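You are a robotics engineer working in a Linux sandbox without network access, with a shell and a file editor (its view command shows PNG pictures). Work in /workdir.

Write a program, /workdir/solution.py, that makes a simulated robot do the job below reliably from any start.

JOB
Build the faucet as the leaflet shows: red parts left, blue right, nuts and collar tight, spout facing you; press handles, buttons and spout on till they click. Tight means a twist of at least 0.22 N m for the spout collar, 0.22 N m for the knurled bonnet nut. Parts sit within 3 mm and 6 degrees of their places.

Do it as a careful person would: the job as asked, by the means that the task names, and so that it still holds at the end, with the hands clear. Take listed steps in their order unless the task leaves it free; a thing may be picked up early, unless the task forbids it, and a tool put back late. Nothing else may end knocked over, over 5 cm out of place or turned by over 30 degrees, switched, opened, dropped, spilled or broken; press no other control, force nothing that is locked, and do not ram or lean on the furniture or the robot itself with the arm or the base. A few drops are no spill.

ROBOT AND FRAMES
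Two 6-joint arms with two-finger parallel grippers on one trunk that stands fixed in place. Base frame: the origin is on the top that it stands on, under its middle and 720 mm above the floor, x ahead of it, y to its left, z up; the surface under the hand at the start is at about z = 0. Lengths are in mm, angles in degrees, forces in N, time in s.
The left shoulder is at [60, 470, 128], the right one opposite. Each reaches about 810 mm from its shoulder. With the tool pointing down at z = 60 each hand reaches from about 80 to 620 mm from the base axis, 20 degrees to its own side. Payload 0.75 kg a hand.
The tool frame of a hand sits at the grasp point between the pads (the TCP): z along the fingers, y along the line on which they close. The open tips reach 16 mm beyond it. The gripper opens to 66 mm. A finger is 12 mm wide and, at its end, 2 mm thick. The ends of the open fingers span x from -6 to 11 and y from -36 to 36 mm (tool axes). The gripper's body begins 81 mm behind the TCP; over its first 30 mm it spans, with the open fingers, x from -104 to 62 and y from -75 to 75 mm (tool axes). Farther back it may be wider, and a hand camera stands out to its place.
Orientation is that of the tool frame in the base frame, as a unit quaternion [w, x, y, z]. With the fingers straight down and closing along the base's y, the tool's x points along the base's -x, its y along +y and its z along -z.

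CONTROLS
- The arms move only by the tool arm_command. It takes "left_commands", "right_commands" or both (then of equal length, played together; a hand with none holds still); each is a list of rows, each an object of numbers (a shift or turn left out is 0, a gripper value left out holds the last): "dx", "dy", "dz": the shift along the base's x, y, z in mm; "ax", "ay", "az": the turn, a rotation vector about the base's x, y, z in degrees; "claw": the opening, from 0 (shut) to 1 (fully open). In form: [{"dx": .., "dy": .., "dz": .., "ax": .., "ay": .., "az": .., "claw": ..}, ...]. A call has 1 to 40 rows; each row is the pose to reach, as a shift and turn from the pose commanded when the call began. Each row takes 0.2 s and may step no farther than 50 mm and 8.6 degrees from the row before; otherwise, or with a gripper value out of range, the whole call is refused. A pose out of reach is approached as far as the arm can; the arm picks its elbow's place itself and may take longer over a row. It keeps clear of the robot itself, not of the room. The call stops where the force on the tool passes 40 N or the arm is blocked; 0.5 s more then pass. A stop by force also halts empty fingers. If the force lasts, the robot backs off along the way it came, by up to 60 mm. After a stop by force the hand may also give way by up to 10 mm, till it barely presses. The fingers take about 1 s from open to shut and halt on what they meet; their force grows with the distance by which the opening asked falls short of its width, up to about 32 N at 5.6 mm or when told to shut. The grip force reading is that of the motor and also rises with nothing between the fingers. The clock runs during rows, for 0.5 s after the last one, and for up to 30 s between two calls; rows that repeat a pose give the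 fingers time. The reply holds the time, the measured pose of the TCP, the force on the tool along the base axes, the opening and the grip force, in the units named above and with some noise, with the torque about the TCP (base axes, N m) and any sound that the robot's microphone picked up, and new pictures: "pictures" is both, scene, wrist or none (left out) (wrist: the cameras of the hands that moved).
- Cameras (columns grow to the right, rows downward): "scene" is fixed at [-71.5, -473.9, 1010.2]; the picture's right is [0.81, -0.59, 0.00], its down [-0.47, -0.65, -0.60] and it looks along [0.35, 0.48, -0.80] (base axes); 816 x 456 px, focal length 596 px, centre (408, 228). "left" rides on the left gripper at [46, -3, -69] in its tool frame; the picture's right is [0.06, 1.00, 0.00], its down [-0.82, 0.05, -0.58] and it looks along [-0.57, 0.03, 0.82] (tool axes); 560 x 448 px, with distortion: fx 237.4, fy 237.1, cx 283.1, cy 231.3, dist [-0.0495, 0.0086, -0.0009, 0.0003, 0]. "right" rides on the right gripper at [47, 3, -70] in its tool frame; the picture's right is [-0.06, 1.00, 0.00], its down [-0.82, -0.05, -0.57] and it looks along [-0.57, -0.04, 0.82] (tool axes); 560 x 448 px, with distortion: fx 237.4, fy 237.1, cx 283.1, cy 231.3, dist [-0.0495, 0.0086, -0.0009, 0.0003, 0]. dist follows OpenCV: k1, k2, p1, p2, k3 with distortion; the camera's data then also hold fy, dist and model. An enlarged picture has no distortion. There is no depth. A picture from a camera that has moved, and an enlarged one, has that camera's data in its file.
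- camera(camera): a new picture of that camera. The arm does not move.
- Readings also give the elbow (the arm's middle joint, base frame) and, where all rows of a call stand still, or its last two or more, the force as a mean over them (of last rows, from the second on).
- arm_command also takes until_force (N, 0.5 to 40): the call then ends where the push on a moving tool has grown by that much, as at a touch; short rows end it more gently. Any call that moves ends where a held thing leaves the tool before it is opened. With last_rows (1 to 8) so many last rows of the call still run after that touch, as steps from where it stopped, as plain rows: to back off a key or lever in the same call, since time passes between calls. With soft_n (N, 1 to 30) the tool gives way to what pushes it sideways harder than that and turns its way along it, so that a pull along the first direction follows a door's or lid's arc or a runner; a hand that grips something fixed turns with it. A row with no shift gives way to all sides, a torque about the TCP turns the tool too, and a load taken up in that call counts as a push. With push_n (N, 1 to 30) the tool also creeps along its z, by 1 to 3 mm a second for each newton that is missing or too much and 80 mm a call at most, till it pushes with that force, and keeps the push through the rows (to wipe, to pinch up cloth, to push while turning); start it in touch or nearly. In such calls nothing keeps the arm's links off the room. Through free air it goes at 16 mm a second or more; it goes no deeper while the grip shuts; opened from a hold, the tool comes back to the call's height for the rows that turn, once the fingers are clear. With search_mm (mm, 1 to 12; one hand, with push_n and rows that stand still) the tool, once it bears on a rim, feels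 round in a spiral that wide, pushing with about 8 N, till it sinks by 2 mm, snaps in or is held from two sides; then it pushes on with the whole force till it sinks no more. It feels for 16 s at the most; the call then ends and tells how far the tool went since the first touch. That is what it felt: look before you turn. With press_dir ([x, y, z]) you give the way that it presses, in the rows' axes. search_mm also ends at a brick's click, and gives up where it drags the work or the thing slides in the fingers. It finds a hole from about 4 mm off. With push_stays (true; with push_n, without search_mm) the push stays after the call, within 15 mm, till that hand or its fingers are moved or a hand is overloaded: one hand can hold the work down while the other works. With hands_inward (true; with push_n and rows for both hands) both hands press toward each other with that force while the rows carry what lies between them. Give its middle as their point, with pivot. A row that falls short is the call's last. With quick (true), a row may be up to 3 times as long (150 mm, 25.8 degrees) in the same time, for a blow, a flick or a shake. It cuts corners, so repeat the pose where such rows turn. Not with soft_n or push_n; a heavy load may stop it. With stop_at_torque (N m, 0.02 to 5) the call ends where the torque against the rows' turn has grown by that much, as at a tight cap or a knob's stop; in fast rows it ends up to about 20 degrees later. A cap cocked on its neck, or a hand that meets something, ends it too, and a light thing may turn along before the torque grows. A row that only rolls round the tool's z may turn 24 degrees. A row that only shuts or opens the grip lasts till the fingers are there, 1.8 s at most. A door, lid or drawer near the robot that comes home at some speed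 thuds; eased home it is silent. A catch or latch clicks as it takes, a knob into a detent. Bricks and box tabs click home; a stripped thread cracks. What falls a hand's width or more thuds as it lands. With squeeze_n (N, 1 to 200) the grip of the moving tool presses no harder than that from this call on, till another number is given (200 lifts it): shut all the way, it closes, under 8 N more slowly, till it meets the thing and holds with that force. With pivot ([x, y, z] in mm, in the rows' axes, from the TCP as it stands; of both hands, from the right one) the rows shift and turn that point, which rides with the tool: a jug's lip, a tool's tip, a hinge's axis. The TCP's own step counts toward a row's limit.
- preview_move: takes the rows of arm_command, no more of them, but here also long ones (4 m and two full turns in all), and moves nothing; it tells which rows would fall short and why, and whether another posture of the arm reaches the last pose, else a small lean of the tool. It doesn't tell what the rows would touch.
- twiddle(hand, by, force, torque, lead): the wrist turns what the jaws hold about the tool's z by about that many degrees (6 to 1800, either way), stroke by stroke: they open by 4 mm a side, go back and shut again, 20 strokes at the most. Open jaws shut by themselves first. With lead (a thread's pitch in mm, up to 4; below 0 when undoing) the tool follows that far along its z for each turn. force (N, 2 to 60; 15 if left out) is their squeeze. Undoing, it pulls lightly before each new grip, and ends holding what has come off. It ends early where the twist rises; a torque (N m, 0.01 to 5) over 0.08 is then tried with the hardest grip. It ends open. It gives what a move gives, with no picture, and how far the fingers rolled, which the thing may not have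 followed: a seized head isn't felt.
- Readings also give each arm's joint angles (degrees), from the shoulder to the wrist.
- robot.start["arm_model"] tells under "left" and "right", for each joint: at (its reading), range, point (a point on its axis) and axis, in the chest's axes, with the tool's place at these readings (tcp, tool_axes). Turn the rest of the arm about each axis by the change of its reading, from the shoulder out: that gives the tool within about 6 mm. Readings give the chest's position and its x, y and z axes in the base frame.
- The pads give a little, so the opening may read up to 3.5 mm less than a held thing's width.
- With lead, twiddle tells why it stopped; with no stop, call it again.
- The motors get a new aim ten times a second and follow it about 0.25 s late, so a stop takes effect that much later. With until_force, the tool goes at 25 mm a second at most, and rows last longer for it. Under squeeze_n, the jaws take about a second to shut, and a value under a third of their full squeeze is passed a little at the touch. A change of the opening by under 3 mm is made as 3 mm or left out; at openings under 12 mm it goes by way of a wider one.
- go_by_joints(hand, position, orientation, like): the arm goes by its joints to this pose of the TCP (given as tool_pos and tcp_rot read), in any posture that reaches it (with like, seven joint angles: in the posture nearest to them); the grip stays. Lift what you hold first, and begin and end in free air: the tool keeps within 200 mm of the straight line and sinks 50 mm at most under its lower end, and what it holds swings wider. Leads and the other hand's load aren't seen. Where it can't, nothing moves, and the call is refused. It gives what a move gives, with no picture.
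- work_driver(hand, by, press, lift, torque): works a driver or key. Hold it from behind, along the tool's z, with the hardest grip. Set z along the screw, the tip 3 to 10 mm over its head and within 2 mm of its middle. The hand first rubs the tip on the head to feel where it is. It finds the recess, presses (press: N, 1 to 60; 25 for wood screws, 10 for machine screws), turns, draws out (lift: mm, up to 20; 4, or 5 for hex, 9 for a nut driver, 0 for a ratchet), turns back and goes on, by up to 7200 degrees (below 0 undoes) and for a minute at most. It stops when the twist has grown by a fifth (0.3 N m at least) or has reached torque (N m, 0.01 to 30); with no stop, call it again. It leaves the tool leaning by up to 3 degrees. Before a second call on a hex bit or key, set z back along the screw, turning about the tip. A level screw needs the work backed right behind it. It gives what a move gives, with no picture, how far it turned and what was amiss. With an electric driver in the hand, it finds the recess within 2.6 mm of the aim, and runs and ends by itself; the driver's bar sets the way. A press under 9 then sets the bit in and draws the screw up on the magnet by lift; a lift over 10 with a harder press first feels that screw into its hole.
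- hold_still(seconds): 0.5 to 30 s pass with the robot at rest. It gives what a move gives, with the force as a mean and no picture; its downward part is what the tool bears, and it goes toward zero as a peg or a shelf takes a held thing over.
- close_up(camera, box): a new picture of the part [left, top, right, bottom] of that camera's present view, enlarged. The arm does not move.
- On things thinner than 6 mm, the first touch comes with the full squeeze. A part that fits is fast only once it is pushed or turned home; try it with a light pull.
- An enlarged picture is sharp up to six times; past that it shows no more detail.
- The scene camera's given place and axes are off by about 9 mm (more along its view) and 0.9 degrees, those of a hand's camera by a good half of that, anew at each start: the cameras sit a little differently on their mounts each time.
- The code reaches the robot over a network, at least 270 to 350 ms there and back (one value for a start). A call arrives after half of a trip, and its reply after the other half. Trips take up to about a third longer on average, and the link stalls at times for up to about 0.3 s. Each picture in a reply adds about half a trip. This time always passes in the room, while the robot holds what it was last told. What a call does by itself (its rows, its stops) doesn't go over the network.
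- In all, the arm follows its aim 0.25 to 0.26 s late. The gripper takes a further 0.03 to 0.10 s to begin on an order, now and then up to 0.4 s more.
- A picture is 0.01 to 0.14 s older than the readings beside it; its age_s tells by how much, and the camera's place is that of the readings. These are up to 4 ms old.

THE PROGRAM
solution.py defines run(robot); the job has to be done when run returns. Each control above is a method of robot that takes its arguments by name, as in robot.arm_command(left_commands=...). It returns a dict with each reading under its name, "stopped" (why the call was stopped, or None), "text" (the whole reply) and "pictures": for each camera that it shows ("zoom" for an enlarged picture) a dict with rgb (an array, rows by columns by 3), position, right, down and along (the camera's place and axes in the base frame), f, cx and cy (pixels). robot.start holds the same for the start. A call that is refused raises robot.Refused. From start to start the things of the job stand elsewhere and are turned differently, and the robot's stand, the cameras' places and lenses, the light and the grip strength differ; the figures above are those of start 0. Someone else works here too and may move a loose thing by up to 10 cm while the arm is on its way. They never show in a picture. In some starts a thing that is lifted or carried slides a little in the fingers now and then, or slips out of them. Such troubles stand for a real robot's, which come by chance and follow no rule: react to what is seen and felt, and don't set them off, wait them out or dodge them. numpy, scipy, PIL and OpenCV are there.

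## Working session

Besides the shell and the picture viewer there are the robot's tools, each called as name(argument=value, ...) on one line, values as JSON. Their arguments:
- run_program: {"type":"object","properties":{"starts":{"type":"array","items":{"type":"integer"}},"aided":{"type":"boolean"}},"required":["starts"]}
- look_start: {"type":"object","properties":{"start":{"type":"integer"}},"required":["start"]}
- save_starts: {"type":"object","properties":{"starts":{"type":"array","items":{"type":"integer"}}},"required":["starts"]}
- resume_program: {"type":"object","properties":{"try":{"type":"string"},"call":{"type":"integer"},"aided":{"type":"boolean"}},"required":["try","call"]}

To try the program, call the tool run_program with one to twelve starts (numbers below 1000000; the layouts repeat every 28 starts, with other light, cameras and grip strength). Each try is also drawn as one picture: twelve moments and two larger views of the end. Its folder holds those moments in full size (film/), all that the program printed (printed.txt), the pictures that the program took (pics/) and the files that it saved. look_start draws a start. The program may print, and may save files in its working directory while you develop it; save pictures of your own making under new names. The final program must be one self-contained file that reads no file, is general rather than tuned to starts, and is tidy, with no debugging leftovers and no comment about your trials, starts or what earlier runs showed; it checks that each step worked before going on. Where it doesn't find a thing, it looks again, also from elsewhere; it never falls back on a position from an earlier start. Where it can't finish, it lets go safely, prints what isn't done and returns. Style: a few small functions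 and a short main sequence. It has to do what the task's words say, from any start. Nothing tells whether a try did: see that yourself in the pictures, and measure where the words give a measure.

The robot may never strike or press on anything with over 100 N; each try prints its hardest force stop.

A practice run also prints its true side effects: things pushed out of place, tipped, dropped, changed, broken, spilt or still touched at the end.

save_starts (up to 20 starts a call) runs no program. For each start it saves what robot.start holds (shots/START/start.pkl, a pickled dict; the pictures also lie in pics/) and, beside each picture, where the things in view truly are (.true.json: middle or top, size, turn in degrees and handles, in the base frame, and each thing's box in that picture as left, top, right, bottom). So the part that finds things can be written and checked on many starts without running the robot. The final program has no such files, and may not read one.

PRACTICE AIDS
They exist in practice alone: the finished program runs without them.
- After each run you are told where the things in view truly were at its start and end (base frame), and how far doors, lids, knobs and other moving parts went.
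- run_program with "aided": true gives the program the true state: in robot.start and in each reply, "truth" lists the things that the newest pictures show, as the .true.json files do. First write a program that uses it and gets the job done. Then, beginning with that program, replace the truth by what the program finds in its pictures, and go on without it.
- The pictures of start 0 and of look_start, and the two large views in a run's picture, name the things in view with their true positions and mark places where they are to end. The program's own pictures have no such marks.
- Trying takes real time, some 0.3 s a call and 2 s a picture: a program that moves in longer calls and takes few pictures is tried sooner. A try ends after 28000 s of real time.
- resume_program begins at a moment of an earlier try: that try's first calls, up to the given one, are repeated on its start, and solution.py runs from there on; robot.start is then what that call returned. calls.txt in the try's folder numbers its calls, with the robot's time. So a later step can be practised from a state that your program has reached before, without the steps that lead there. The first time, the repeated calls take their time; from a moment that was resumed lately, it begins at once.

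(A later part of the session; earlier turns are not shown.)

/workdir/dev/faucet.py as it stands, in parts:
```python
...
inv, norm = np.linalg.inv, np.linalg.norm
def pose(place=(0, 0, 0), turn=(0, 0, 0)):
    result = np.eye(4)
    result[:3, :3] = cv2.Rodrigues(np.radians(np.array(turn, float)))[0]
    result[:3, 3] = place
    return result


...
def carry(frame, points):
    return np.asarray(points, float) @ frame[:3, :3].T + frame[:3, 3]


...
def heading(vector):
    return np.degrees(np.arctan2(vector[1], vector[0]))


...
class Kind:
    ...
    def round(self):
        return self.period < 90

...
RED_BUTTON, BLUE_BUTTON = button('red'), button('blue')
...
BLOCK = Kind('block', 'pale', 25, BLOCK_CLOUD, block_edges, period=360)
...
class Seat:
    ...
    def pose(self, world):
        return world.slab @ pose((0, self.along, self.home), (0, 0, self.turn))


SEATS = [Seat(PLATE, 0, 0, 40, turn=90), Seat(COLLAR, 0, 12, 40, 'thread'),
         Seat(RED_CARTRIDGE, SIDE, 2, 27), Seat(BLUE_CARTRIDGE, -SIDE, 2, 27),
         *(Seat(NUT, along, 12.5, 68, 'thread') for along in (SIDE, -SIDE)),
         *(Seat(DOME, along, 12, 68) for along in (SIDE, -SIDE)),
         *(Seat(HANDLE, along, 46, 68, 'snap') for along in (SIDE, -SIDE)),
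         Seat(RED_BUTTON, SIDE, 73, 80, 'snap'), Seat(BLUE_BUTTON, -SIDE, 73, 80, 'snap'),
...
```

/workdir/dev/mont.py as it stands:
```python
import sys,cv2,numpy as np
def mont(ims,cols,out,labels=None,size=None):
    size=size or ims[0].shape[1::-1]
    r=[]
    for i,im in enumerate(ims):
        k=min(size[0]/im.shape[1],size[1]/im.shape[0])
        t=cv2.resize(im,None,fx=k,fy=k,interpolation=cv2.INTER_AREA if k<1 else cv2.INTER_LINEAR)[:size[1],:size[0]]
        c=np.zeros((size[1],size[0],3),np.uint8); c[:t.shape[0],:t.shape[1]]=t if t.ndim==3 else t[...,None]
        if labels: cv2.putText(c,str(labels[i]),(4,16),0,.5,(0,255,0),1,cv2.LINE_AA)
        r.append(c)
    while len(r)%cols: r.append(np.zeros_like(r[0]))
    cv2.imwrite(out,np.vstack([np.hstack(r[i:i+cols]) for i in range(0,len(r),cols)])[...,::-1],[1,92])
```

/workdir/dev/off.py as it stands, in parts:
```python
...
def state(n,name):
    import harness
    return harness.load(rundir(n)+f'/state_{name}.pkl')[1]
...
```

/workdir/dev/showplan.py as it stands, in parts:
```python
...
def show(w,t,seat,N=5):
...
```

```bash
cd /workdir; cat dev/lg; dev/lg 051_start175 'red button' '.' 70 | cut -c1-220; cat /tmp/pa1 /tmp/pb1 | cut -c1-250
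```

```text
#!/bin/bash
# lg RUNDIRGLOB 'from pattern' 'regex' [n]
grep -A3000 -m1 -E "$2" /workdir/runs/$1/dbg.txt | grep -v IDENT | grep -E "$3" | sed -E 's/ M \[[^]]*\]//; s/ [0-9]+s\]/]/; s/ +/ /g; s/the (right|left) tool went since the first touch/w/; s/ \{\}//g' | cut -c1-190 | head -${4:-60}
[26] SCAN right [ 276.52 -291.55 289.61] [ 36.74 -13.67 92.25 3. 100.22 -4.45] sees 79 wall -645 missing ['deck plate', 'red cartridge', 'blue cartridge', 'red button', 'blue button', 'nut',
[28] slab right True [274.89 55.43] [64.36 37.11 43.57 3.5 98.52 34.77]
[30] slab right True [288.84 55.86] [ 79.6 37.3 44.11 -17.7 92.69 -50.43]
[33] slab right True [288.99 55.89] [ 53.22 33.44 54.95 26.11 86.64 112.43]
[35] slab right True [289.34 55.93] [ 68.07 32.42 54.27 3.81 73.51 -12.02]
[37] slab right True [289.1 55.74] [ 65.21 37.45 38.78 4.2 104.07 -130.98]
[41] slab left True [289.55 56.26] [-57.81 13.48 81.95 1.8 87.27 -37.21]
[43] slab left True [290.08 56.54] [-75.93 27.53 60.34 21.1 99.44 49.08]
[46] slab left True [289.85 56.49] [ -46.64 12.57 87.79 -20.81 78.36 -106.82]
[48] slab left True [290.25 56.63] [-64.38 35.29 47.6 2.1 99.5 11.32]
[50] slab left True [290.9 56.26] [-59.58 27.4 57.71 1.81 107.49 131.02]
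[63] SCAN right [ 277.79 -290.53 287.11] [ 38.59 -2.18 83.26 3.9 119.03 -3.01] sees 80 wall -665 missing ['block', 'deck plate', 'red button', 'nut', 'collar', 'dome']
[71] SCAN left [230.46 408.98 290.59] [-19.76 -32. 107.46 1.9 107.03 1.84] sees 80 wall -665 missing ['block', 'red button', 'dome']
[73] SCAN right [ 239.55 -472.36 288.48] [ -1.43 -21.33 102.29 3.49 119.04 -3.03] sees 119 wall -665 missing ['block', 'red button', 'dome']
[75] SCAN left [197.29 584.22 290.52] [ 39.1 -45.44 116.69 2.36 91.06 140.41] sees 80 wall -665 missing ['block', 'red button', 'dome']
[80] SCAN right [291.65 -69.61 289.25] [ 59.04 24.87 41.99 4.2 113.04 -2.35] sees 55 wall -665 missing ['block']
[82] SCAN right [ 248.97 -141.61 291.21] [ 59.25 3.79 72.69 4. 103.22 -2.34] sees 44 wall -665 missing ['block']
[85] SCAN left [231.61 533.22 291.58] [ 21.12 -44.75 116.23 1.03 90.73 142.72] sees 84 wall -665 missing ['block']
[88] SCAN right [ 199.91 -355.01 290.41] [ 38.42 -21.56 101.97 3.91 118.99 -3.08] sees 87 wall -665 missing []
[88] SNAP surveyed
[88] SURVEY [('leaflet', [534.0, 96.0, 0.0]), ('blue button', [165.0, -364.0, 0.0]), ('blue cartridge', [232.0, -400.0, 0.0]), ('red cartridge', [286.0, -401.0, 0.0]), ('handle', [96.0, -262
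[88] PLAN deck plate [265.71 354.07 0.25] left True cost 7.2 lean 0 [290.9 56.26 50. ] tilts 0>0 0.9s
[91] measure v 50 deck plate [6. 6. 0.5 0.3 0.3 2.4] share 0.81 95 moved [-0.85 0.28 1.21 0.74 0.2 0.01]
[94] settle 3 [ 0.92 -0.05 0.32 -0.04 0.1 0.22]
[95] measure v 51 deck plate [2. 2. 0.5 0.3 0.3 0.8] share 0.72 84 moved [ 0.01 0.15 -0.1 0. 0.09 0.15]
[96] slide [-0.89 0.31 -8.42] miss [-0.13 -0.04 -0.25 -0.01 -0.36 0.24] F [ 0.4 -1. 3.5]
[97] slide [ 0.11 0.1 -4.74] miss [-0.37 -0.19 0.31 0.18 -0.12 -0.04] F [1.5 0.6 3.9]
[98] TOOK deck plate open 55.4 gf 27.9 F [ 3. -1.1 4.5] [-30. -6. 141. 3. 47. -40.]
[99] slide [ 0. 0. 28.] miss [ 1.51 -0.95 1.43 -0.23 -0.07 -0.42] F [ 0.8 -1. -8.3]
[100] measure v 52 deck plate [1.5 0.7 2. 0.2 2. 0.1] share 0.62 69 moved [ 0.22 0.23 -0.75 0.02 -0.28 0.04]
[100] load deck plate change [-0.26 0.18 0.75 0.03 -0.28 -0.04] vs nominal [-0.7 0.01 -0.06 0.26 -0.32 -0.01] open 55.4 gf 28.0 F [ 0.8 -1. -8.3]
[102] measure v 53 deck plate [1.5 0.7 2. 0.2 2. 0.1] share 0.62 69 moved [-0.11 0.19 0.18 -0.1 0.27 0.13]
[102] load deck plate change [ 0.19 -0.12 -0.18 0.27 -0.1 -0.13] vs nominal [-0.51 -0.11 -0.24 0.53 -0.42 -0.14] open 55.4 gf 27.4 F [-4.8 9.8 -4.2]
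[105] settle 3 [ 0.86 0.19 -0.1 -0.04 -0.13 -0.5 ]
[105] LOWER from [ 0.93 0.17 43.9 -0.04 -0.13 -0.5 ] [-62. 25. 77. 3. 80. 31.]
[106] slide [-0.86 -0.19 -6. ] miss [-0.4 -0.25 0.44 -0.23 -0.01 0.24] F [-0.2 0.1 1.7]
[107] slide [ 0.4 0.25 -6.01] miss [-0.9 0.01 0.15 0.25 0.15 0.11] F [ 1.2 -1.2 2. ]
[108] slide [ 0.9 -0.01 -5.99] miss [-0.64 -0.42 -0.37 -0.01 0.01 -0.31] F [ 0.6 -1.6 4. ]
[109] slide [ 0.64 0.42 -6. ] miss [ 0.1 0.05 -0.2 -0.01 -0.21 0.12] F [ 0.8 -0.5 2.4]
[110] slide [-0.1 -0.05 -6. ] miss [-0.04 -0.08 1.13 -0.11 -0.03 0.17] F [-0.4 -1.3 2. ]
[111] slide [ 0.04 0.08 -6.01] miss [-0.19 -0.02 -0.28 -0.15 0.05 -0.31] F [ 0.2 -0.1 1.9]
[112] slide [ 0.19 0.02 -6.01] miss [ 0.45 0.65 -0.94 0.2 0.03 0.12] F [-2.9 4.4 0.7]
[113] slide [-0.45 -0.65 -2.8 ] miss [0.35 0.85 2.2 0.2 0.03 0.12] F [-2.3 2.9 5.7]
[114] press 5 2s went [ 0.19 -0.3 0.01 -0.04 -0.13 0.07] open 55.4 gf 27.8 F [-2. 4.4 5.8]
[114] LOWER to [ 0.57 0.6 1.21 0.15 -0.1 0.19] 
[115] press 1 2s went [ 0.1 -0. -0.01 0.09 0.05 0.1 ] open 55.4 gf 27.8 F [-3.1 6.4 2.3]
[117] slide [-0.1 -0.07 8. ] miss [ 0.62 -1.95 5.68 -0.57 -0.21 -0.05] F [ 1.2 -0.9 -5.7]
[118] slide [-0.74 1.87 4.31] miss [-0.01 -0.36 -0.67 -0.3 -0.07 -0.04] F [ 0.8 -1.5 -5.5]
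[119] slide [-0.23 0.19 20.67] miss [-0.03 0.02 0.15 0.15 0.17 0.01] F [ 1.3 -2. -5.4]
[120] measure v 54 deck plate [2 2 3 3 3 4] share 0.63 74 moved [ 0.63 1.25 1.02 0.28 -0.52 0.03]
[120] SNAP 0
[120] PLAN collar [493.98 316.26 0.15] left True cost 1.1 lean 0 [290.9 56.26 62. ] tilts 0>0 1.5s
[124] measure v 56 collar [6. 6. 0.5 0.3 0.3 0. ] share 0.45 74 moved [-0.42 2.15 2.86 0.12 -0.62 0. ]
[127] settle 3 [ 0.44 0.02 0.6 -0.05 -0.04 0.17]
[128] measure v 57 collar [2. 2. 0.5 0.3 0.3 0. ] share 0.56 91 moved [-1.29 -1.08 0.67 -0.08 -0.01 0. ]
[131] settle 3 [-0.01 -0.61 -0.32 0.24 -0. -0.61]
[132] measure v 58 collar [2. 2. 0.5 0.3 0.3 0. ] share 0.56 91 moved [ 0.14 -0.16 -0.45 -0.24 -0.5 -0. ]
[133] slide [ 0.18 0.71 -19.13] miss [-0.99 0.12 -0.84 -0.17 0.09 0.26] F [ 1.1 -0.7 3.9]
[134] slide [ 1.11 -0.11 -4.16] miss [-0.78 0.2 -0.28 0.04 0.43 0.21] F [-1.4 0.5 3.9]
[135] TOOK collar open 41.1 gf 27.9 F [-6.7 3.3 1.6] [-20. 27. 91. 2. 63. -49.]
[136] slide [ 0. 0. 28.] miss [ 1.79 -0.48 3.2 -0.12 -0.16 -0.1 ] F [ 0.4 -0.8 -6.2]
[137] measure v 59 collar [1.5 0.7 2. 0.2 2. 0. ] share 0.47 61 moved [-0.39 0.84 -0.41 0.04 0.01 0. ]
[137] measure v 59 collar [1.5 0.7 2. 0.2 2. 0. ] share 0.47 60 moved [ 0.05 0.05 1.31 0.02 -0.37 -0. ]
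[137] measure v 59 collar [1.5 0.7 2. 0.2 2. 0. ] share 0.46 60 moved [-0.47 0.83 4.56 0.03 -0.09 0. ]
[137] measure v 59 collar [1.5 0.7 2. 0.2 2. 0. ] share 0.23 32 moved [ 0.38 2.35 0.67 -1.59 2.44 -0.04]
[137] measure v 59 collar [1.5 0.7 2. 0.2 2. 0. ] share 0.53 68 moved [ 1.12 1.74 -0.49 3.12 -5.27 0.07]
[137] measure v 59 collar [1.5 0.7 2. 0.2 2. 0. ] share 0.53 68 moved [-1.79 0.09 -0.6 -2.82 5.15 -0.06]
[137] measure v 59 collar [1.5 0.7 2. 0.2 2. 0. ] share 0.40 50 moved [ 2.16 2.5 -1.67 3.1 -5.46 0.09]
[137] measure v 59 collar [1.5 0.7 2. 0.2 2. 0. ] share 0.31 41 moved [-5.41 -2.43 2.53 -2.64 4.61 -0.07]
[137] load collar change [-0.16 0.95 0.44 -0.08 -0.12 0. ] vs nominal [-0.09 -0.02 -1.34 0.21 -0.27 0.12] open 41.1 gf 27.9 F [ 0.4 -0.8 -6.2]cat: /tmp/pa1: No such file or directory
cat: /tmp/pb1: No such file or directory
```

```bash
cd /workdir; dev/lg 051_start175 'PLAN red button' 'PLAN|settle|STOP|stop|TOOK|Trying|measure|SNAP' 50; ls /tmp | head -50; cat > /tmp/q1.py <<'E'
from off import *
w=state('51:175','9')
for t in w.things: print(t.kind.name,t.pose[:3,3].round(),round(heading(t.pose[:,0])),t.fitted)
t=[t for t in w.things if t.kind is RED_BUTTON][0]
b=[t for t in w.things if t.kind is BLOCK][0]
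print(carry(inv(b.pose),t.pose[:3,3]))
from showplan import show
show(w,t,SEATS[10])
E
dev/py /tmp/q1.py
```

```text
[647] PLAN red button [ 460.07 -186.46 0.07] right False cost 21.6 lean 12 [120. -60. 0.] tilts 1>0 16.4s
[650] measure v 127 red button [6. 6. 0.5 0.3 0.3 0. ] share 0.89 47 moved [ 0.7 0.06 0.8 -0.01 -0.5 -0. ]
[659] STOP arm_command stopped in row 5 (right hand): the force on the tool passed its limit at 42 N (the readings are from after the stop); the commanded pose is now the measured one
[659] PRINT Trying again: the right arm was stopped: stopped in row 5 (right hand): the force on the tool passed its limit at 42 N (the readings are from after the stop); the commanded pose 
[659] PLAN red button [ 460.77 -186.41 0.87] right False cost 24.2 lean 12 [180. 0. 0.] tilts 0>0 25.4s
[662] measure v 129 red button [6. 6. 0.5 0.3 0.3 0. ] share 0.88 46 moved [-1.61 -0.34 -1.12 0.28 0.01 0. ]
[671] STOP arm_command stopped in row 4 (right hand): the force on the tool passed its limit at 40 N (the readings are from after the stop); the commanded pose is now the measured one
[671] PRINT Trying again: the right arm was stopped: stopped in row 4 (right hand): the force on the tool passed its limit at 40 N (the readings are from after the stop); the commanded pose 
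[671] PLAN red button [ 459.16 -186.75 -0.24] right False cost 31.1 lean 12 [120. 60. 0.] tilts 0>0 24.9s
[674] measure v 131 red button [6. 6. 0.5 0.3 0.3 0. ] share 0.85 46 moved [ 0.16 0.12 -0.87 0.13 0.23 0. ]
[680] STOP arm_command stopped in row 5 (right hand): the force on the tool passed its limit at 40 N (the readings are from after the stop); the commanded pose is now the measured one
[680] PRINT Trying again: the right arm was stopped: stopped in row 5 (right hand): the force on the tool passed its limit at 40 N (the readings are from after the stop); the commanded pose 
[680] PLAN red button [ 459.32 -186.62 -1.12] right False cost 34.2 lean 12 [120. -60. 0.] tilts 1>0 36.2s
[683] measure v 133 red button [6. 6. 0.5 0.3 0.3 0. ] share 0.89 48 moved [-0.06 0.15 -0.55 -0.09 0.22 0. ]
[689] STOP arm_command stopped in row 5 (right hand): the force on the tool passed its limit at 40 N (the readings are from after the stop); the commanded pose is now the measured one
[689] PRINT Trying again: the right arm was stopped: stopped in row 5 (right hand): the force on the tool passed its limit at 40 N (the readings are from after the stop); the commanded pose 
[689] PLAN red button [ 459.26 -186.47 -1.67] right False cost 36.5 lean 24 [120. -60. 0.] tilts 1>0 14.3s
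[692] measure v 135 red button [6. 6. 0.5 0.3 0.3 0. ] share 1.00 35 moved [ 0.31 0.04 0.08 -0. -0. -0. ]
[698] STOP arm_command stopped in row 3 (right hand): the force on the tool passed its limit at 40 N (the readings are from after the stop); the commanded pose is now the measured one
[698] PRINT Trying again: the right arm was stopped: stopped in row 3 (right hand): the force on the tool passed its limit at 40 N (the readings are from after the stop); the commanded pose 
[698] PLAN red button [ 459.56 -186.42 -1.59] right False cost 37.1 lean 12 [180. 60. 0.] tilts 1>0 13.7s
[701] measure v 137 red button [6. 6. 0.5 0.3 0.3 0. ] share 0.75 38 moved [ 0.11 -1.34 -0.64 0.63 -0.42 -0. ]
[710] STOP arm_command stopped in row 5 (right hand): the force on the tool passed its limit at 45 N (the readings are from after the stop); the commanded pose is now the measured one
[710] PRINT Trying again: the right arm was stopped: stopped in row 5 (right hand): the force on the tool passed its limit at 45 N (the readings are from after the stop); the commanded pose 
[710] PLAN red button [ 459.67 -187.76 -2.23] right False cost 42.3 lean 12 [180. 60. 0.] tilts 1>0 25.2s
[713] measure v 139 red button [6. 6. 0.5 0.3 0.3 0. ] share 0.89 48 moved [-0.74 1.12 0.73 -0.66 0.75 0. ]
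[722] STOP arm_command stopped in row 5 (right hand): the force on the tool passed its limit at 40 N (the readings are from after the stop); the commanded pose is now the measured one
[722] PRINT Trying again: the right arm was stopped: stopped in row 5 (right hand): the force on the tool passed its limit at 40 N (the readings are from after the stop); the commanded pose 
[722] PLAN red button [ 458.93 -186.64 -1.51] right False cost 39.5 lean 24 [120. -60. 0.] tilts 1>0 11.7s
[725] measure v 141 red button [6. 6. 0.5 0.3 0.3 0. ] share 1.00 39 moved [ 0.23 -0.04 0.27 0.02 0.53 0. ]
[731] STOP arm_command stopped in row 5 (right hand): the force on the tool passed its limit at 43 N (the readings are from after the stop); the commanded pose is now the measured one
[731] PRINT Trying again: the right arm was stopped: stopped in row 5 (right hand): the force on the tool passed its limit at 43 N (the readings are from after the stop); the commanded pose 
[731] PLAN red button [ 459.16 -186.68 -1.24] right False cost 35.4 lean 24 [180. 60. 0.] tilts 2>0 12.6s
[735] measure v 143 red button [6. 6. 0.5 0.3 0.3 0. ] share 0.79 53 moved [-0. -0.63 0.18 -0.1 -0.25 0. ]
[744] settle 9 [-1.71 6.84 13.95 1.26 -0.29 0.92]
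[745] measure v 144 red button [2. 2. 0.5 0.3 0.3 0. ] share 0.75 51 moved [ 0.95 0.57 -0.33 -0.3 0.02 0. ]
[754] settle 9 [ 0.39 0.01 -0.11 0.18 -0.05 -0.29]
[755] measure v 145 red button [2. 2. 0.5 0.3 0.3 0. ] share 0.76 53 moved [-0.07 -0.26 0.38 -0.39 -0.43 0. ]
[758] TOOK red button open 19.5 gf 28.1 F [10.1 8.6 -0.2] [ 41. 44. 62. -13. 90. 132.]
[760] measure v 146 red button [1.5 0.7 2. 0.2 2. 0. ] share 0.61 30 moved [ 1.23 -0.64 0.17 0.1 -0.18 0. ]
[763] measure v 147 red button [1.5 0.7 2. 0.2 2. 0. ] share 0.65 32 moved [ 0.06 0.12 -0.07 -0. 0.01 0. ]
[766] settle 3 [ 0.04 -0.44 -0.74 0.37 -0.08 0.22]
[772] PLAN red button [180.84 59.55 0. ] left True cost 0.8 lean 0 [291.47 156.26 123. ] tilts 0>0 0.4s
[777] measure v 149 red button [6. 6. 0.5 0.3 0.3 0. ] share 0.93 53 moved [ 0.84 -1.26 1.29 -0.03 -0.37 0. ]
[780] settle 3 [ 0.66 -0.36 1.38 -0.03 -0.08 -0.11]
[781] measure v 150 red button [2. 2. 0.5 0.3 0.3 0. ] share 0.88 50 moved [-0.23 0.65 -0.59 -0.15 0.03 -0. ]
[784] TOOK red button open 19.5 gf 28.4 F [-2. 4.9 2.3] [-74. 23. 99. 2. 61. -57.]
[786] measure v 151 red button [1.5 0.7 2. 0.2 2. 0. ] share 0.94 32 moved [ 0.25 0.8 -0.4 0.03 0.13 -0. ]
[788] measure v 152 red button [1.5 0.7 2. 0.2 2. 0. ] share 1.00 33 moved [ 0.03 -0.01 -0.09 0.02 0.04 0. ]
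[791] settle 3 [ 0.35 0.12 -0.07 -0.11 -0.01 -0.1 ]
B.pkl
a.py
bash_jobs.1000
bash_tool_aeb720f1-53a0-4d82-aa97-36f889a35273
blk.py
body.py
c1.py
c2.py
c3.py
c4.py
c5.py
c6.py
e.py
e1.py
e2.py
h1.py
h2.py
ih2_036_39.pkl
ih2_036_46.pkl
inhand_036_39.pkl
inhand_036_46.pkl
o1.txt
o2.txt
p0.txt
p1
p1.txt
p2
p20.py
pa0.txt
pa1.txt
pb0.txt
pb1.txt
s1.py
s2.py
s3.py
t.py
wg.py
leaflet [534.  96.   0.] 0 False
blue button [ 165. -364.    0.] 0 False
blue cartridge [290. -44.  52.] 60 True
red cartridge [291. 156.  52.] -45 True
handle [290. -44.  96.] 0 True
handle [291. 156.  96.] -90 True
deck plate [291.  56.  50.] 90 True
dome [291. 156.  62.] -90 True
collar [290.  57.  62.] -60 True
nut [290. -43.  63.] 60 True
nut [291. 157.  64.] -60 True
red button [ 460. -186.    0.] 0 False
dome [290. -44.  62.] -90 True
block [ 324. -215.    1.] 0 False
spout [ 407. -216.   11.] -90 False
[136.08  29.51  -0.17]
   red button right cost 21.6 (11.2 hid 0.0, 0.6) lean 12 open 44 h 19 slant 0.01 [120. -60.   0.] tilt 0 4s
   red button left cost 1.1 (0.8 hid 0.0, 0.3) lean 0 open 44 h 19 slant 0.00 [291. 156. 123.] tilt 0 1s
```

```bash
cd /workdir; cat dev/src/b_view.py; cat /tmp/pa1.txt /tmp/pb1.txt | cut -c1-200
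```

```text
# ---------------------------------------------------------------- pictures and edge models

# A tint weighs red, green and blue so that a clear edge makes a step of about one, higher inside.
# Polished parts mirror what is round them, so any change of colour counts as their edge.
ANY = np.zeros(3)
LIGHT = np.array([1, 1, 1]) / 120
YELLOW = np.array([1, 1, 0]) / 80
COOL = np.array([-1, 0, 1]) / 20
CHROME = np.array([0, 0, 1]) / 35
RED = np.array([1, -0.8, -0.2]) / 35
BLUE = np.array([-1, 0, 1]) / 45
UP = np.array([0, 0, 1.0])


def edges(points, tangents, tint, facing=UP):
    """Rows of point, tangent (inside on its left), tint and the side from which it can be seen."""
    return np.hstack([np.broadcast_to(a, np.shape(points)) for a in (points, tangents, tint, facing)])


def line(start, end, tint, count, facing=UP):
    start, end = np.array(start, float), np.array(end, float)
    points = start + np.outer(np.arange(count) + 0.5, end - start) / count
    return edges(points, (end - start) / norm(end - start), tint, facing)


def ring(radius, height, tint, x=0, y=0, count=36):
    points = circle(radius, height, count)
    return edges(points + (x, y, 0), np.cross(UP, points) / radius, tint)


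def frame_of(x, y, half_x, half_y, tint, step, height=0):
    """The four sides of a level rectangle."""
    corners = np.array([(1, -1), (1, 1), (-1, 1), (-1, -1), (1, -1)]) * (half_x, half_y) + (x, y)
    return np.vstack([line((*a, height), (*b, height), tint, int(norm(b - a) / step))
                      for a, b in zip(corners, corners[1:])])


def unit(vectors):
    return vectors / (norm(vectors, axis=-1, keepdims=True) + 1e-9)


class Lathe:
    """The edge model of a turned part, from the corners (radius, height) of its section, counterclockwise."""

    def __init__(self, *corners, grooves=(), upto=np.inf):
        self.corners, self.grooves, self.upto = np.array(corners, float), grooves, upto
        self.solid = np.zeros((320, 120), np.uint8)
        cv2.fillPoly(self.solid, [np.round(self.corners * 4).astype(np.int32) + (0, 2)], 1)
        self.solid = cv2.erode(self.solid, np.ones((3, 3)))

    def __call__(self, eye):
        sides = np.roll(self.corners, -1, 0) - self.corners
        normals = unit(sides[:, ::-1] * (1, -1))
        rows = [ring(radius, height, ANY) for radius, height in self.grooves]
        for (radius, height), side, before, after in zip(self.corners, sides, np.roll(normals, 1, 0), normals):
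            rim = ring(radius + 1e-3, height, ANY, count=int(14 + 2 * radius))
            sight = np.c_[unit(rim[:, :2]) @ eye[:2] - radius, eye[2] - rim[:, 2]]
            first, second = sight @ before > 0, sight @ after > 0
            rows.append(rim[(radius > 0) & ((first != second) | first & (before @ after < 0.8))])
            reach = radius - after[1] * (eye[2] - height) / max(after[0], 1e-6)
            for sign in (1, -1) if after[0] > 0 and abs(reach) < 0.9 * norm(eye[:2]) and norm(side) > 2 else ():
                turn = about('z', heading(eye) + sign * np.degrees(np.arccos(reach / norm(eye[:2]))))
                ends = carry(turn, [(radius, 0, height), (radius + side[0], 0, height + side[1])])
                rows.append(line(*ends, ANY, int(norm(side) / 2.5) + 1))
        rows = np.vstack(rows) * (np.arange(12) < 9)
        return rows[~self.hides(rows[:, :3], eye) & (rows[:, 2] < self.upto)]

    def hides(self, points, eye):
        probes = points[:, None] + unit(eye - points)[:, None] * np.arange(1, 70, 1.5)[:, None]
        cells = np.stack([norm(probes[..., :2], axis=2), probes[..., 2]], -1) * 4 + (0, 2)
        return sample(self.solid, cells).any(1)


def pipe(axis, radius, eye):
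    """The outline of a bent tube from points along its middle."""
    tangents = unit(np.gradient(axis, axis=0))
    across = unit(np.cross(tangents, eye - axis))
    return np.vstack([edges(axis + side * across, tangents, ANY, 0) for side in (radius, -radius)])


def placed(model, frame):
    """An edge model moved to a pose."""
    def rows_from(eye):
        rows = model(carry(inv(frame), eye))
        turn = frame[:3, :3].T
        return np.hstack([carry(frame, rows[:, :3]), rows[:, 3:6] @ turn, rows[:, 6:9], rows[:, 9:] @ turn])
    return rows_from


class View:
    """A picture without distortion, with the pose of its camera and what the fingers leave free."""

    def __init__(self, picture, eye):
        self.eye = eye
        self.focus = np.array([picture['f'], picture.get('fy', picture['f'])])
        self.centre = np.array([picture['cx'], picture['cy']]) - 0.5
        rgb = np.ascontiguousarray(picture['rgb'])
        if 'dist' in picture:
            matrix = np.r_[np.c_[np.diag(self.focus), self.centre], [[0, 0, 1]]]
            rgb = cv2.undistort(rgb, matrix, np.array(picture['dist'], float))
        self.rgb = rgb.astype(np.float32)
        self.free = np.ones(rgb.shape[:2], np.uint8)
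        self.grain = min(np.sqrt(picture['f'] / 237), 2)

    def project(self, points):
        local = (points - self.eye[:3, 3]) @ self.eye[:3, :3]
        return local[..., :2] / np.maximum(local[..., 2:], 3) * self.focus + self.centre

    def cast(self, pixels, height):
        rays = np.c_[(pixels - self.centre) / self.focus, np.ones(len(pixels))] @ self.eye[:3, :3].T
        return self.eye[:3, 3] + rays * (height - self.eye[2, 3]) / np.minimum(rays[:, 2:], -0.05)

    def cover(self, points):
        cv2.fillPoly(self.free, [self.project(points).astype(np.int32)], 0)

    def shadow(self, clouds):
        """The pixels that some things take up."""
        mask, points = np.zeros_like(self.free), np.vstack(clouds)
        for pixel, depth in zip(self.project(points).astype(int).tolist(), carry(inv(self.eye), points)[:, 2]):
            if depth > 40:
                cv2.circle(mask, pixel, int(8 * self.focus[0] / depth) + 1, 1, -1)
        return mask > 0

    def trace(self, model, frame):
        """The edges of a model that face the camera, their pixels and their outward normals."""
        rows = model(carry(inv(frame), self.eye[:3, 3]))
        facing = ((carry(inv(frame), self.eye[:3, 3]) - rows[:, :3]) * rows[:, 9:]).sum(1) >= 0
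        rows = rows[facing] if facing.any() else rows
        pixels = self.project(carry(frame, rows[:, :3]))
        along = self.project(carry(frame, rows[:, :3] + 0.1 * rows[:, 3:6])) - pixels
        normals = along[:, ::-1] * (-1, 1) / (norm(along, axis=1, keepdims=True) + 1e-9)
        return rows, pixels, normals


def sample(image, pixels):
    pixels = np.clip(pixels, -9, 9999).astype(np.float32)
    return cv2.remap(image, pixels[..., 0], pixels[..., 1], cv2.INTER_LINEAR)


def contrast(steps, tints):
    """How well some steps of colour suit the tints of their edges."""
    return (steps * tints).sum(-1) + ~tints.any(-1) * norm(steps, axis=-1) / 45


def seek(view, model, frame, spread, rounds=5, count=1500):
    """The pose near frame, within a spread along and about its own axes, with the best contrast."""
    random = np.random.default_rng(0)
    mean, cover = np.zeros(6), np.diag(np.square(spread) + 1e-6)
    for _ in range(rounds):
        rows, pixels, normals = view.trace(model, frame @ pose(mean[:3], mean[3:]))
        steps = random.multivariate_normal(mean, cover, count)
        turns = Rotation.from_rotvec(steps[:, 3:], degrees=True).as_matrix()
        spots = view.project(carry(frame, rows[:, :3] @ turns.transpose(0, 2, 1) + steps[:, None, :3]))
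        gap = np.clip(np.median(spots.std(0)) / 5, 1.5, 5 * view.grain)
        rgb = cv2.GaussianBlur(view.rgb, (0, 0), gap / 2)
        inner, outer = spots - gap * normals, spots + gap * normals
        values = contrast(sample(rgb, inner) - sample(rgb, outer), rows[:, 6:9])
        seen = sample(view.free, inner) * sample(view.free, outer)
        order = np.argsort(-(np.clip(values, -1, 1) * seen).sum(1))
        best = steps[order[:count // 100]]
        mean, cover = best[:3].mean(0), 0.5 * np.cov(best.T) + 0.12 * cover
    return frame @ pose(best[0, :3], best[0, 3:])


def find_edges(view, rows, pixels, normals, reach):
    """How far along its normal each edge lies in the picture, whether it is clear, and in view."""
    offsets = np.arange(-reach - 3, reach + 3.1, 0.5)
    spots = pixels[:, None] + normals[:, None] * offsets[:, None] * view.grain
    values = sum(sample(view.rgb, spots + normals[:, None, ::-1] * (-aside, aside) * view.grain) for aside in (-1, 0, 1))
    slope = contrast(-gaussian_filter1d(values / 3, 2, axis=1, order=1), rows[:, None, 6:9])
    free = sample(view.free, spots).astype(np.float32)
    free = cv2.erode(free, np.ones((1, 9), np.uint8))
    peak = 6 + np.argmax((slope * free * (1 - 0.5 * (offsets / reach) ** 2))[:, 6:-6], 1)
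    left, top, right = (slope[np.arange(len(peak)), peak + i] for i in (-1, 0, 1))
    fraction = np.clip((left - right) / np.minimum(left - 2 * top + right, -1e-9) / 2, -1, 1)
    seen = free[:, len(offsets) // 2] > 0
    return offsets[peak] + fraction / 2, seen & (top > 0.04) & (top >= np.maximum(left, right)), seen


class Fit:
    """A model's pose fitted to the edges in a view, starting within a spread of a guess."""

    def __init__(self, view, model, guess, spread, reaches=(10, 6, 4, 3, 2)):
        prior, step = np.diag(1 / np.square(spread)), np.zeros(6)
        self.pose, self.share, self.count, self.weight = guess, 0, 0, prior
        for reach in reaches:
            rows, pixels, normals = view.trace(model, self.pose)
            offsets, clear, seen = find_edges(view, rows, pixels, normals, reach)
            if clear.sum() < 8:
                self.share = self.count = 0
                return
            nudged = [self.pose @ pose(d[:3], d[3:]) for d in np.eye(6) * 0.01]
            slopes = np.array([((view.project(carry(f, rows[:, :3])) - pixels) * normals).sum(1)
                               for f in nudged]).T * 100 / view.grain
            change = np.zeros(6)
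            for scale in np.array([1, 0.5, 0.3, 0.25, 0.25]) * reach:
                trust = clear / (1 + ((offsets - slopes @ change) / scale) ** 2) / 1.5
                self.weight = slopes.T * trust @ slopes
                change = np.linalg.solve(self.weight + prior, slopes.T * trust @ offsets - prior @ step)
            step += change
            self.pose = self.pose @ pose(change[:3], change[3:])
        self.count = (clear & (abs(offsets - slopes @ change) < 1)).sum()
        self.share = self.count / max(seen.sum(), len(rows) / 3)

    @property
    def score(self):
        return self.count * self.share


def locate(view, model, guess, spread, rounds=5):
    """The best of some fits within a spread of a guess."""
    found = seek(view, model, guess, spread, rounds)
    starts = (guess, (3, 2, 2)), (found, (4, 3, 2)), (found, (10, 6, 4, 3, 2))
    return max((Fit(view, model, start, np.add(spread, 0.01), reaches) for start, reaches in starts),
               key=lambda fit: fit.score)
0 x285 y60 pla:L8 col:L1 car:R11/12>L0 car:R2[j54] nut:L2 nut:L6/12[j53] dom:L10/24 dom:L6/12[j50] han:L1 han:R1 but:R12/12[b129]>L1 but:R1 spo:R6/40 13s
1 x285 y-140 pla:L19/12>(120,-120,75,t0)R7 col:R10/12[j38] car:R0 car:R0 nut:L6/12[j52] nut:L9>R2 dom:L6/12[j50] dom:R3[j54] han:R1 han:R0 but:R1 but:R2[b125] spo:R2 21s
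2 x235 y10 pla:L8 col:L1 car:L2[j51] car:R0 nut:L2 nut:L11/24 dom:L2 dom:R7/12 han:R8>L1 han:R0 but:R8>L1 but:R0 spo:R7>(378,-228,39,t0)R4/30 14s
3 x285 y-240 pla:R19w>(220,0,30,t0)R8 col:L7>R1 car:R0 car:R1 nut:L9>R2 nut:L9>R2 dom:R2 dom:R2 han:R0 han:R0 but:R1 but:R1 spo:R1 26s
4 x285 y-240 pla:R14 col:L11/12>R1 car:R0 car:R1 nut:L9>R2 nut:L9>R2 dom:L9>R2 dom:R2 han:R0 han:R0 but:R1 but:R0 spo:R2 19s
5 x235 y110 pla:L8 col:L1 car:R7>L0 car:R5/12 nut:L2 nut:L5[b123] dom:L2 dom:L2 han:L5/12[j49] han:R6/12 but:R10>L2[j50] but:L2 spo:R9>(346,-180,32,t0)R7/40 13s
6 x285 y60 pla:L8 col:L3 car:R7>L0 car:R0 nut:L5/12 nut:L6/12[j53] dom:L2 dom:L7/12[j50] han:R10/12>L0 han:R1 but:R27/34>L1 but:R1 spo:R9>(403,-216,32,t0)R6/40 16s
7 x285 y60 pla:L8 col:L1 car:R7>L0 car:R0 nut:L2 nut:L6/12[j53] dom:L2 dom:L6/12[j50] han:R9[j47]>L0 han:R1 but:R28/24[j55]>L1 but:R5/12[b128] spo:R10>(405,-211,30,t0)R6/40 14s
8 x285 y-40 pla:L11/12 col:L4/12 car:R8/12[j44] car:R6/12 nut:L2 nut:L9>R2 dom:L2 dom:L9>R2 han:L10/24[j55] han:R0 but:R19/24[b118] but:R0 spo:R6>(358,-309,32,t0)R4/30 22s
9 x285 y60 pla:L19w>(120,120,105,t0)L7 col:L1 car:R7>L0 car:R1 nut:L2 nut:L9/12[j53][b129] dom:L2 dom:L6/12[j50] han:R7>L0 han:R13 but:R8>L1 but:R7/12 spo:R9>(399,-219,35,t0)R6/40 33s
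10 x285 y-40 pla:L11/12 col:L4/12 car:R8/12[j42] car:R12/24 nut:L12/24[b125] nut:L9>R2 dom:L2 dom:R3 han:R7>L1 han:R0 but:R12/24 but:R4/12 spo:R6>(406,-308,31,t0)R4/30 33s
11 x235 y-190 pla:R15/12[j43] col:L8>R1 car:R0 car:R0 nut:L9>R2 nut:R8/12[j49] dom:L9>R3 dom:R6/12 han:R0 han:R0 but:R1 but:R4/12 spo:R1 29s
12 x285 y-140 pla:L16>(140,-60,90,t0)R7 col:L7>R1 car:R7/66>(160,-280,-75,t0)R0 car:R0 nut:L7/12[j52] nut:L9>R2 dom:L6/12[j50] dom:L9>R2 han:R1 han:R0 but:R19/135>(227,-507,-108,t90)R18/102>(120,-209,
13 x285 y-240 pla:R12[j43] col:L7>R1 car:R0 car:R0 nut:L9>R2 nut:L9>R2 dom:L9>R2 dom:R2 han:R4/12 but:R0 but:R1 spo:R1 16s
14 x285 y-40 pla:L20>(460,200,165,t0)L11/12 col:L4/12 car:R8/12[j44] car:R0 nut:L3[b129] nut:L9>R2 dom:L2 dom:L9>R2 han:R7>L1 han:R0 but:L4/12 but:R5/12 spo:R6>(449,-326,40,t0)R4/30 28s
15 x285 y-40 pla:L13/12 col:L4/12 car:R8/12[j44] car:R0 nut:L2 nut:L9>R2 dom:L2 dom:L9>R2 han:R7>L1 han:R10/24 but:R8>L1 but:R1 spo:R6>(396,-317,26,t0)R4/30 21s
16 x285 y-90 pla:L19/24 col:R10/24 car:R18/24[b117] car:R0 nut:L3[j54] nut:L9>R2 dom:L3[j52] dom:R2 han:R4/12 han:R7 but:R4/12 but:R0 spo:R6>(354,-363,30,t0)R4/30 19s
17 x285 y-190 pla:L18>(240,60,0,t0)R10[j47] col:L7>R1 car:R6/12[b124] car:R0 nut:L9>R2 nut:L9>R2 dom:L9>R2 dom:R2 han:R4/12 han:R0 but:R4/12 but:R4/12 spo:R2 36s
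18 x285 y-240 pla:R12/12 col:L10/12>R1 car:R0 car:R0 nut:L9>R2 nut:L9>R2 dom:L9>R2 dom:R3 han:R0 but:R1 but:R12/24[b123] spo:R1 27s
19 x285 y-40 pla:L14/12 col:L4/12 car:R8/12[j44] car:R0 nut:L2 nut:L9>R2 dom:L2 dom:L9>R2 han:L6/12[j43] han:R1 but:R8>L1 but:R9/24 spo:R6>(391,-330,29,t0)R4/30 25s
20 x235 y110 pla:L18w>(260,360,15,t0)L8 col:L1 car:R16/24>L0 car:R5/12 nut:L2 nut:L7/12[b128] dom:L1 dom:L2 han:R12/12>L0 han:R2[j49] but:R44/90>(393,-373,-45,t90)R10/45>(260,-420,15,t0)R11/12>L1 but:
21 x285 y-40 pla:L12/12 col:L4/12 car:L0 car:R4 nut:L3[b129] nut:L20/24[b124]>R2 dom:L2 dom:R4[j51] han:R10/24 han:R0 but:R9/24 but:R9 spo:R6>(405,-311,30,t0)R4/30 28s
22 x285 y-140 pla:R13/12[j53] col:L7>R1 car:R5/12[b128] car:R0 nut:L7/12[j52] nut:L9>R2 dom:L6/12[j50] dom:L9>R2 han:R1 han:R0 but:R2 but:R12/24 spo:R2 26s
23 x285 y60 pla:L8 col:L1 car:L9/24 car:R5/12 nut:L6/12[b125] nut:L6/12[j53] dom:L2 dom:L6/12[j50] han:R8[j54]>L0 han:R1 but:L4/12 but:R17/34 spo:R9>(358,-210,31,t0)R6/40 11s
24 x285 y-90 pla:L19/24 col:L8>R1 car:R3/12 car:R4/12[b126] nut:L3[j54] nut:L9>R2 dom:L3[j52] dom:R3[j53] han:R4/12 han:R2[b126] but:R7/12 but:R0 spo:R6>(433,-350,29,t0)R4/30 17s
25 x285 y-190 pla:L20w>(160,0,-135,t0)R9 col:L11/12>R1 car:R0 car:R1 nut:L9>R2 nut:L9>R2 dom:R7/12[j48] dom:R2 han:R0 han:R0 but:R1 but:R0 spo:R2 18s
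26 x285 y-40 pla:L11/12 col:L5/12 car:R8/12[j44] car:R0 nut:L2 nut:L9>R2 dom:L2 dom:L9>R2 han:L5/12[j47] han:R0 but:R12/24 but:R4/12 spo:R6>(408,-359,26,t0)R4/30 21s
27 x285 y-240 pla:L23>(240,80,-30,t0)R16/12[j41] col:L11/12>R1 car:R1 car:R0 nut:L9>R2 nut:L9>R2 dom:R2 dom:R2 han:R0 han:R0 but:R13/24 spo:R1 29s
```

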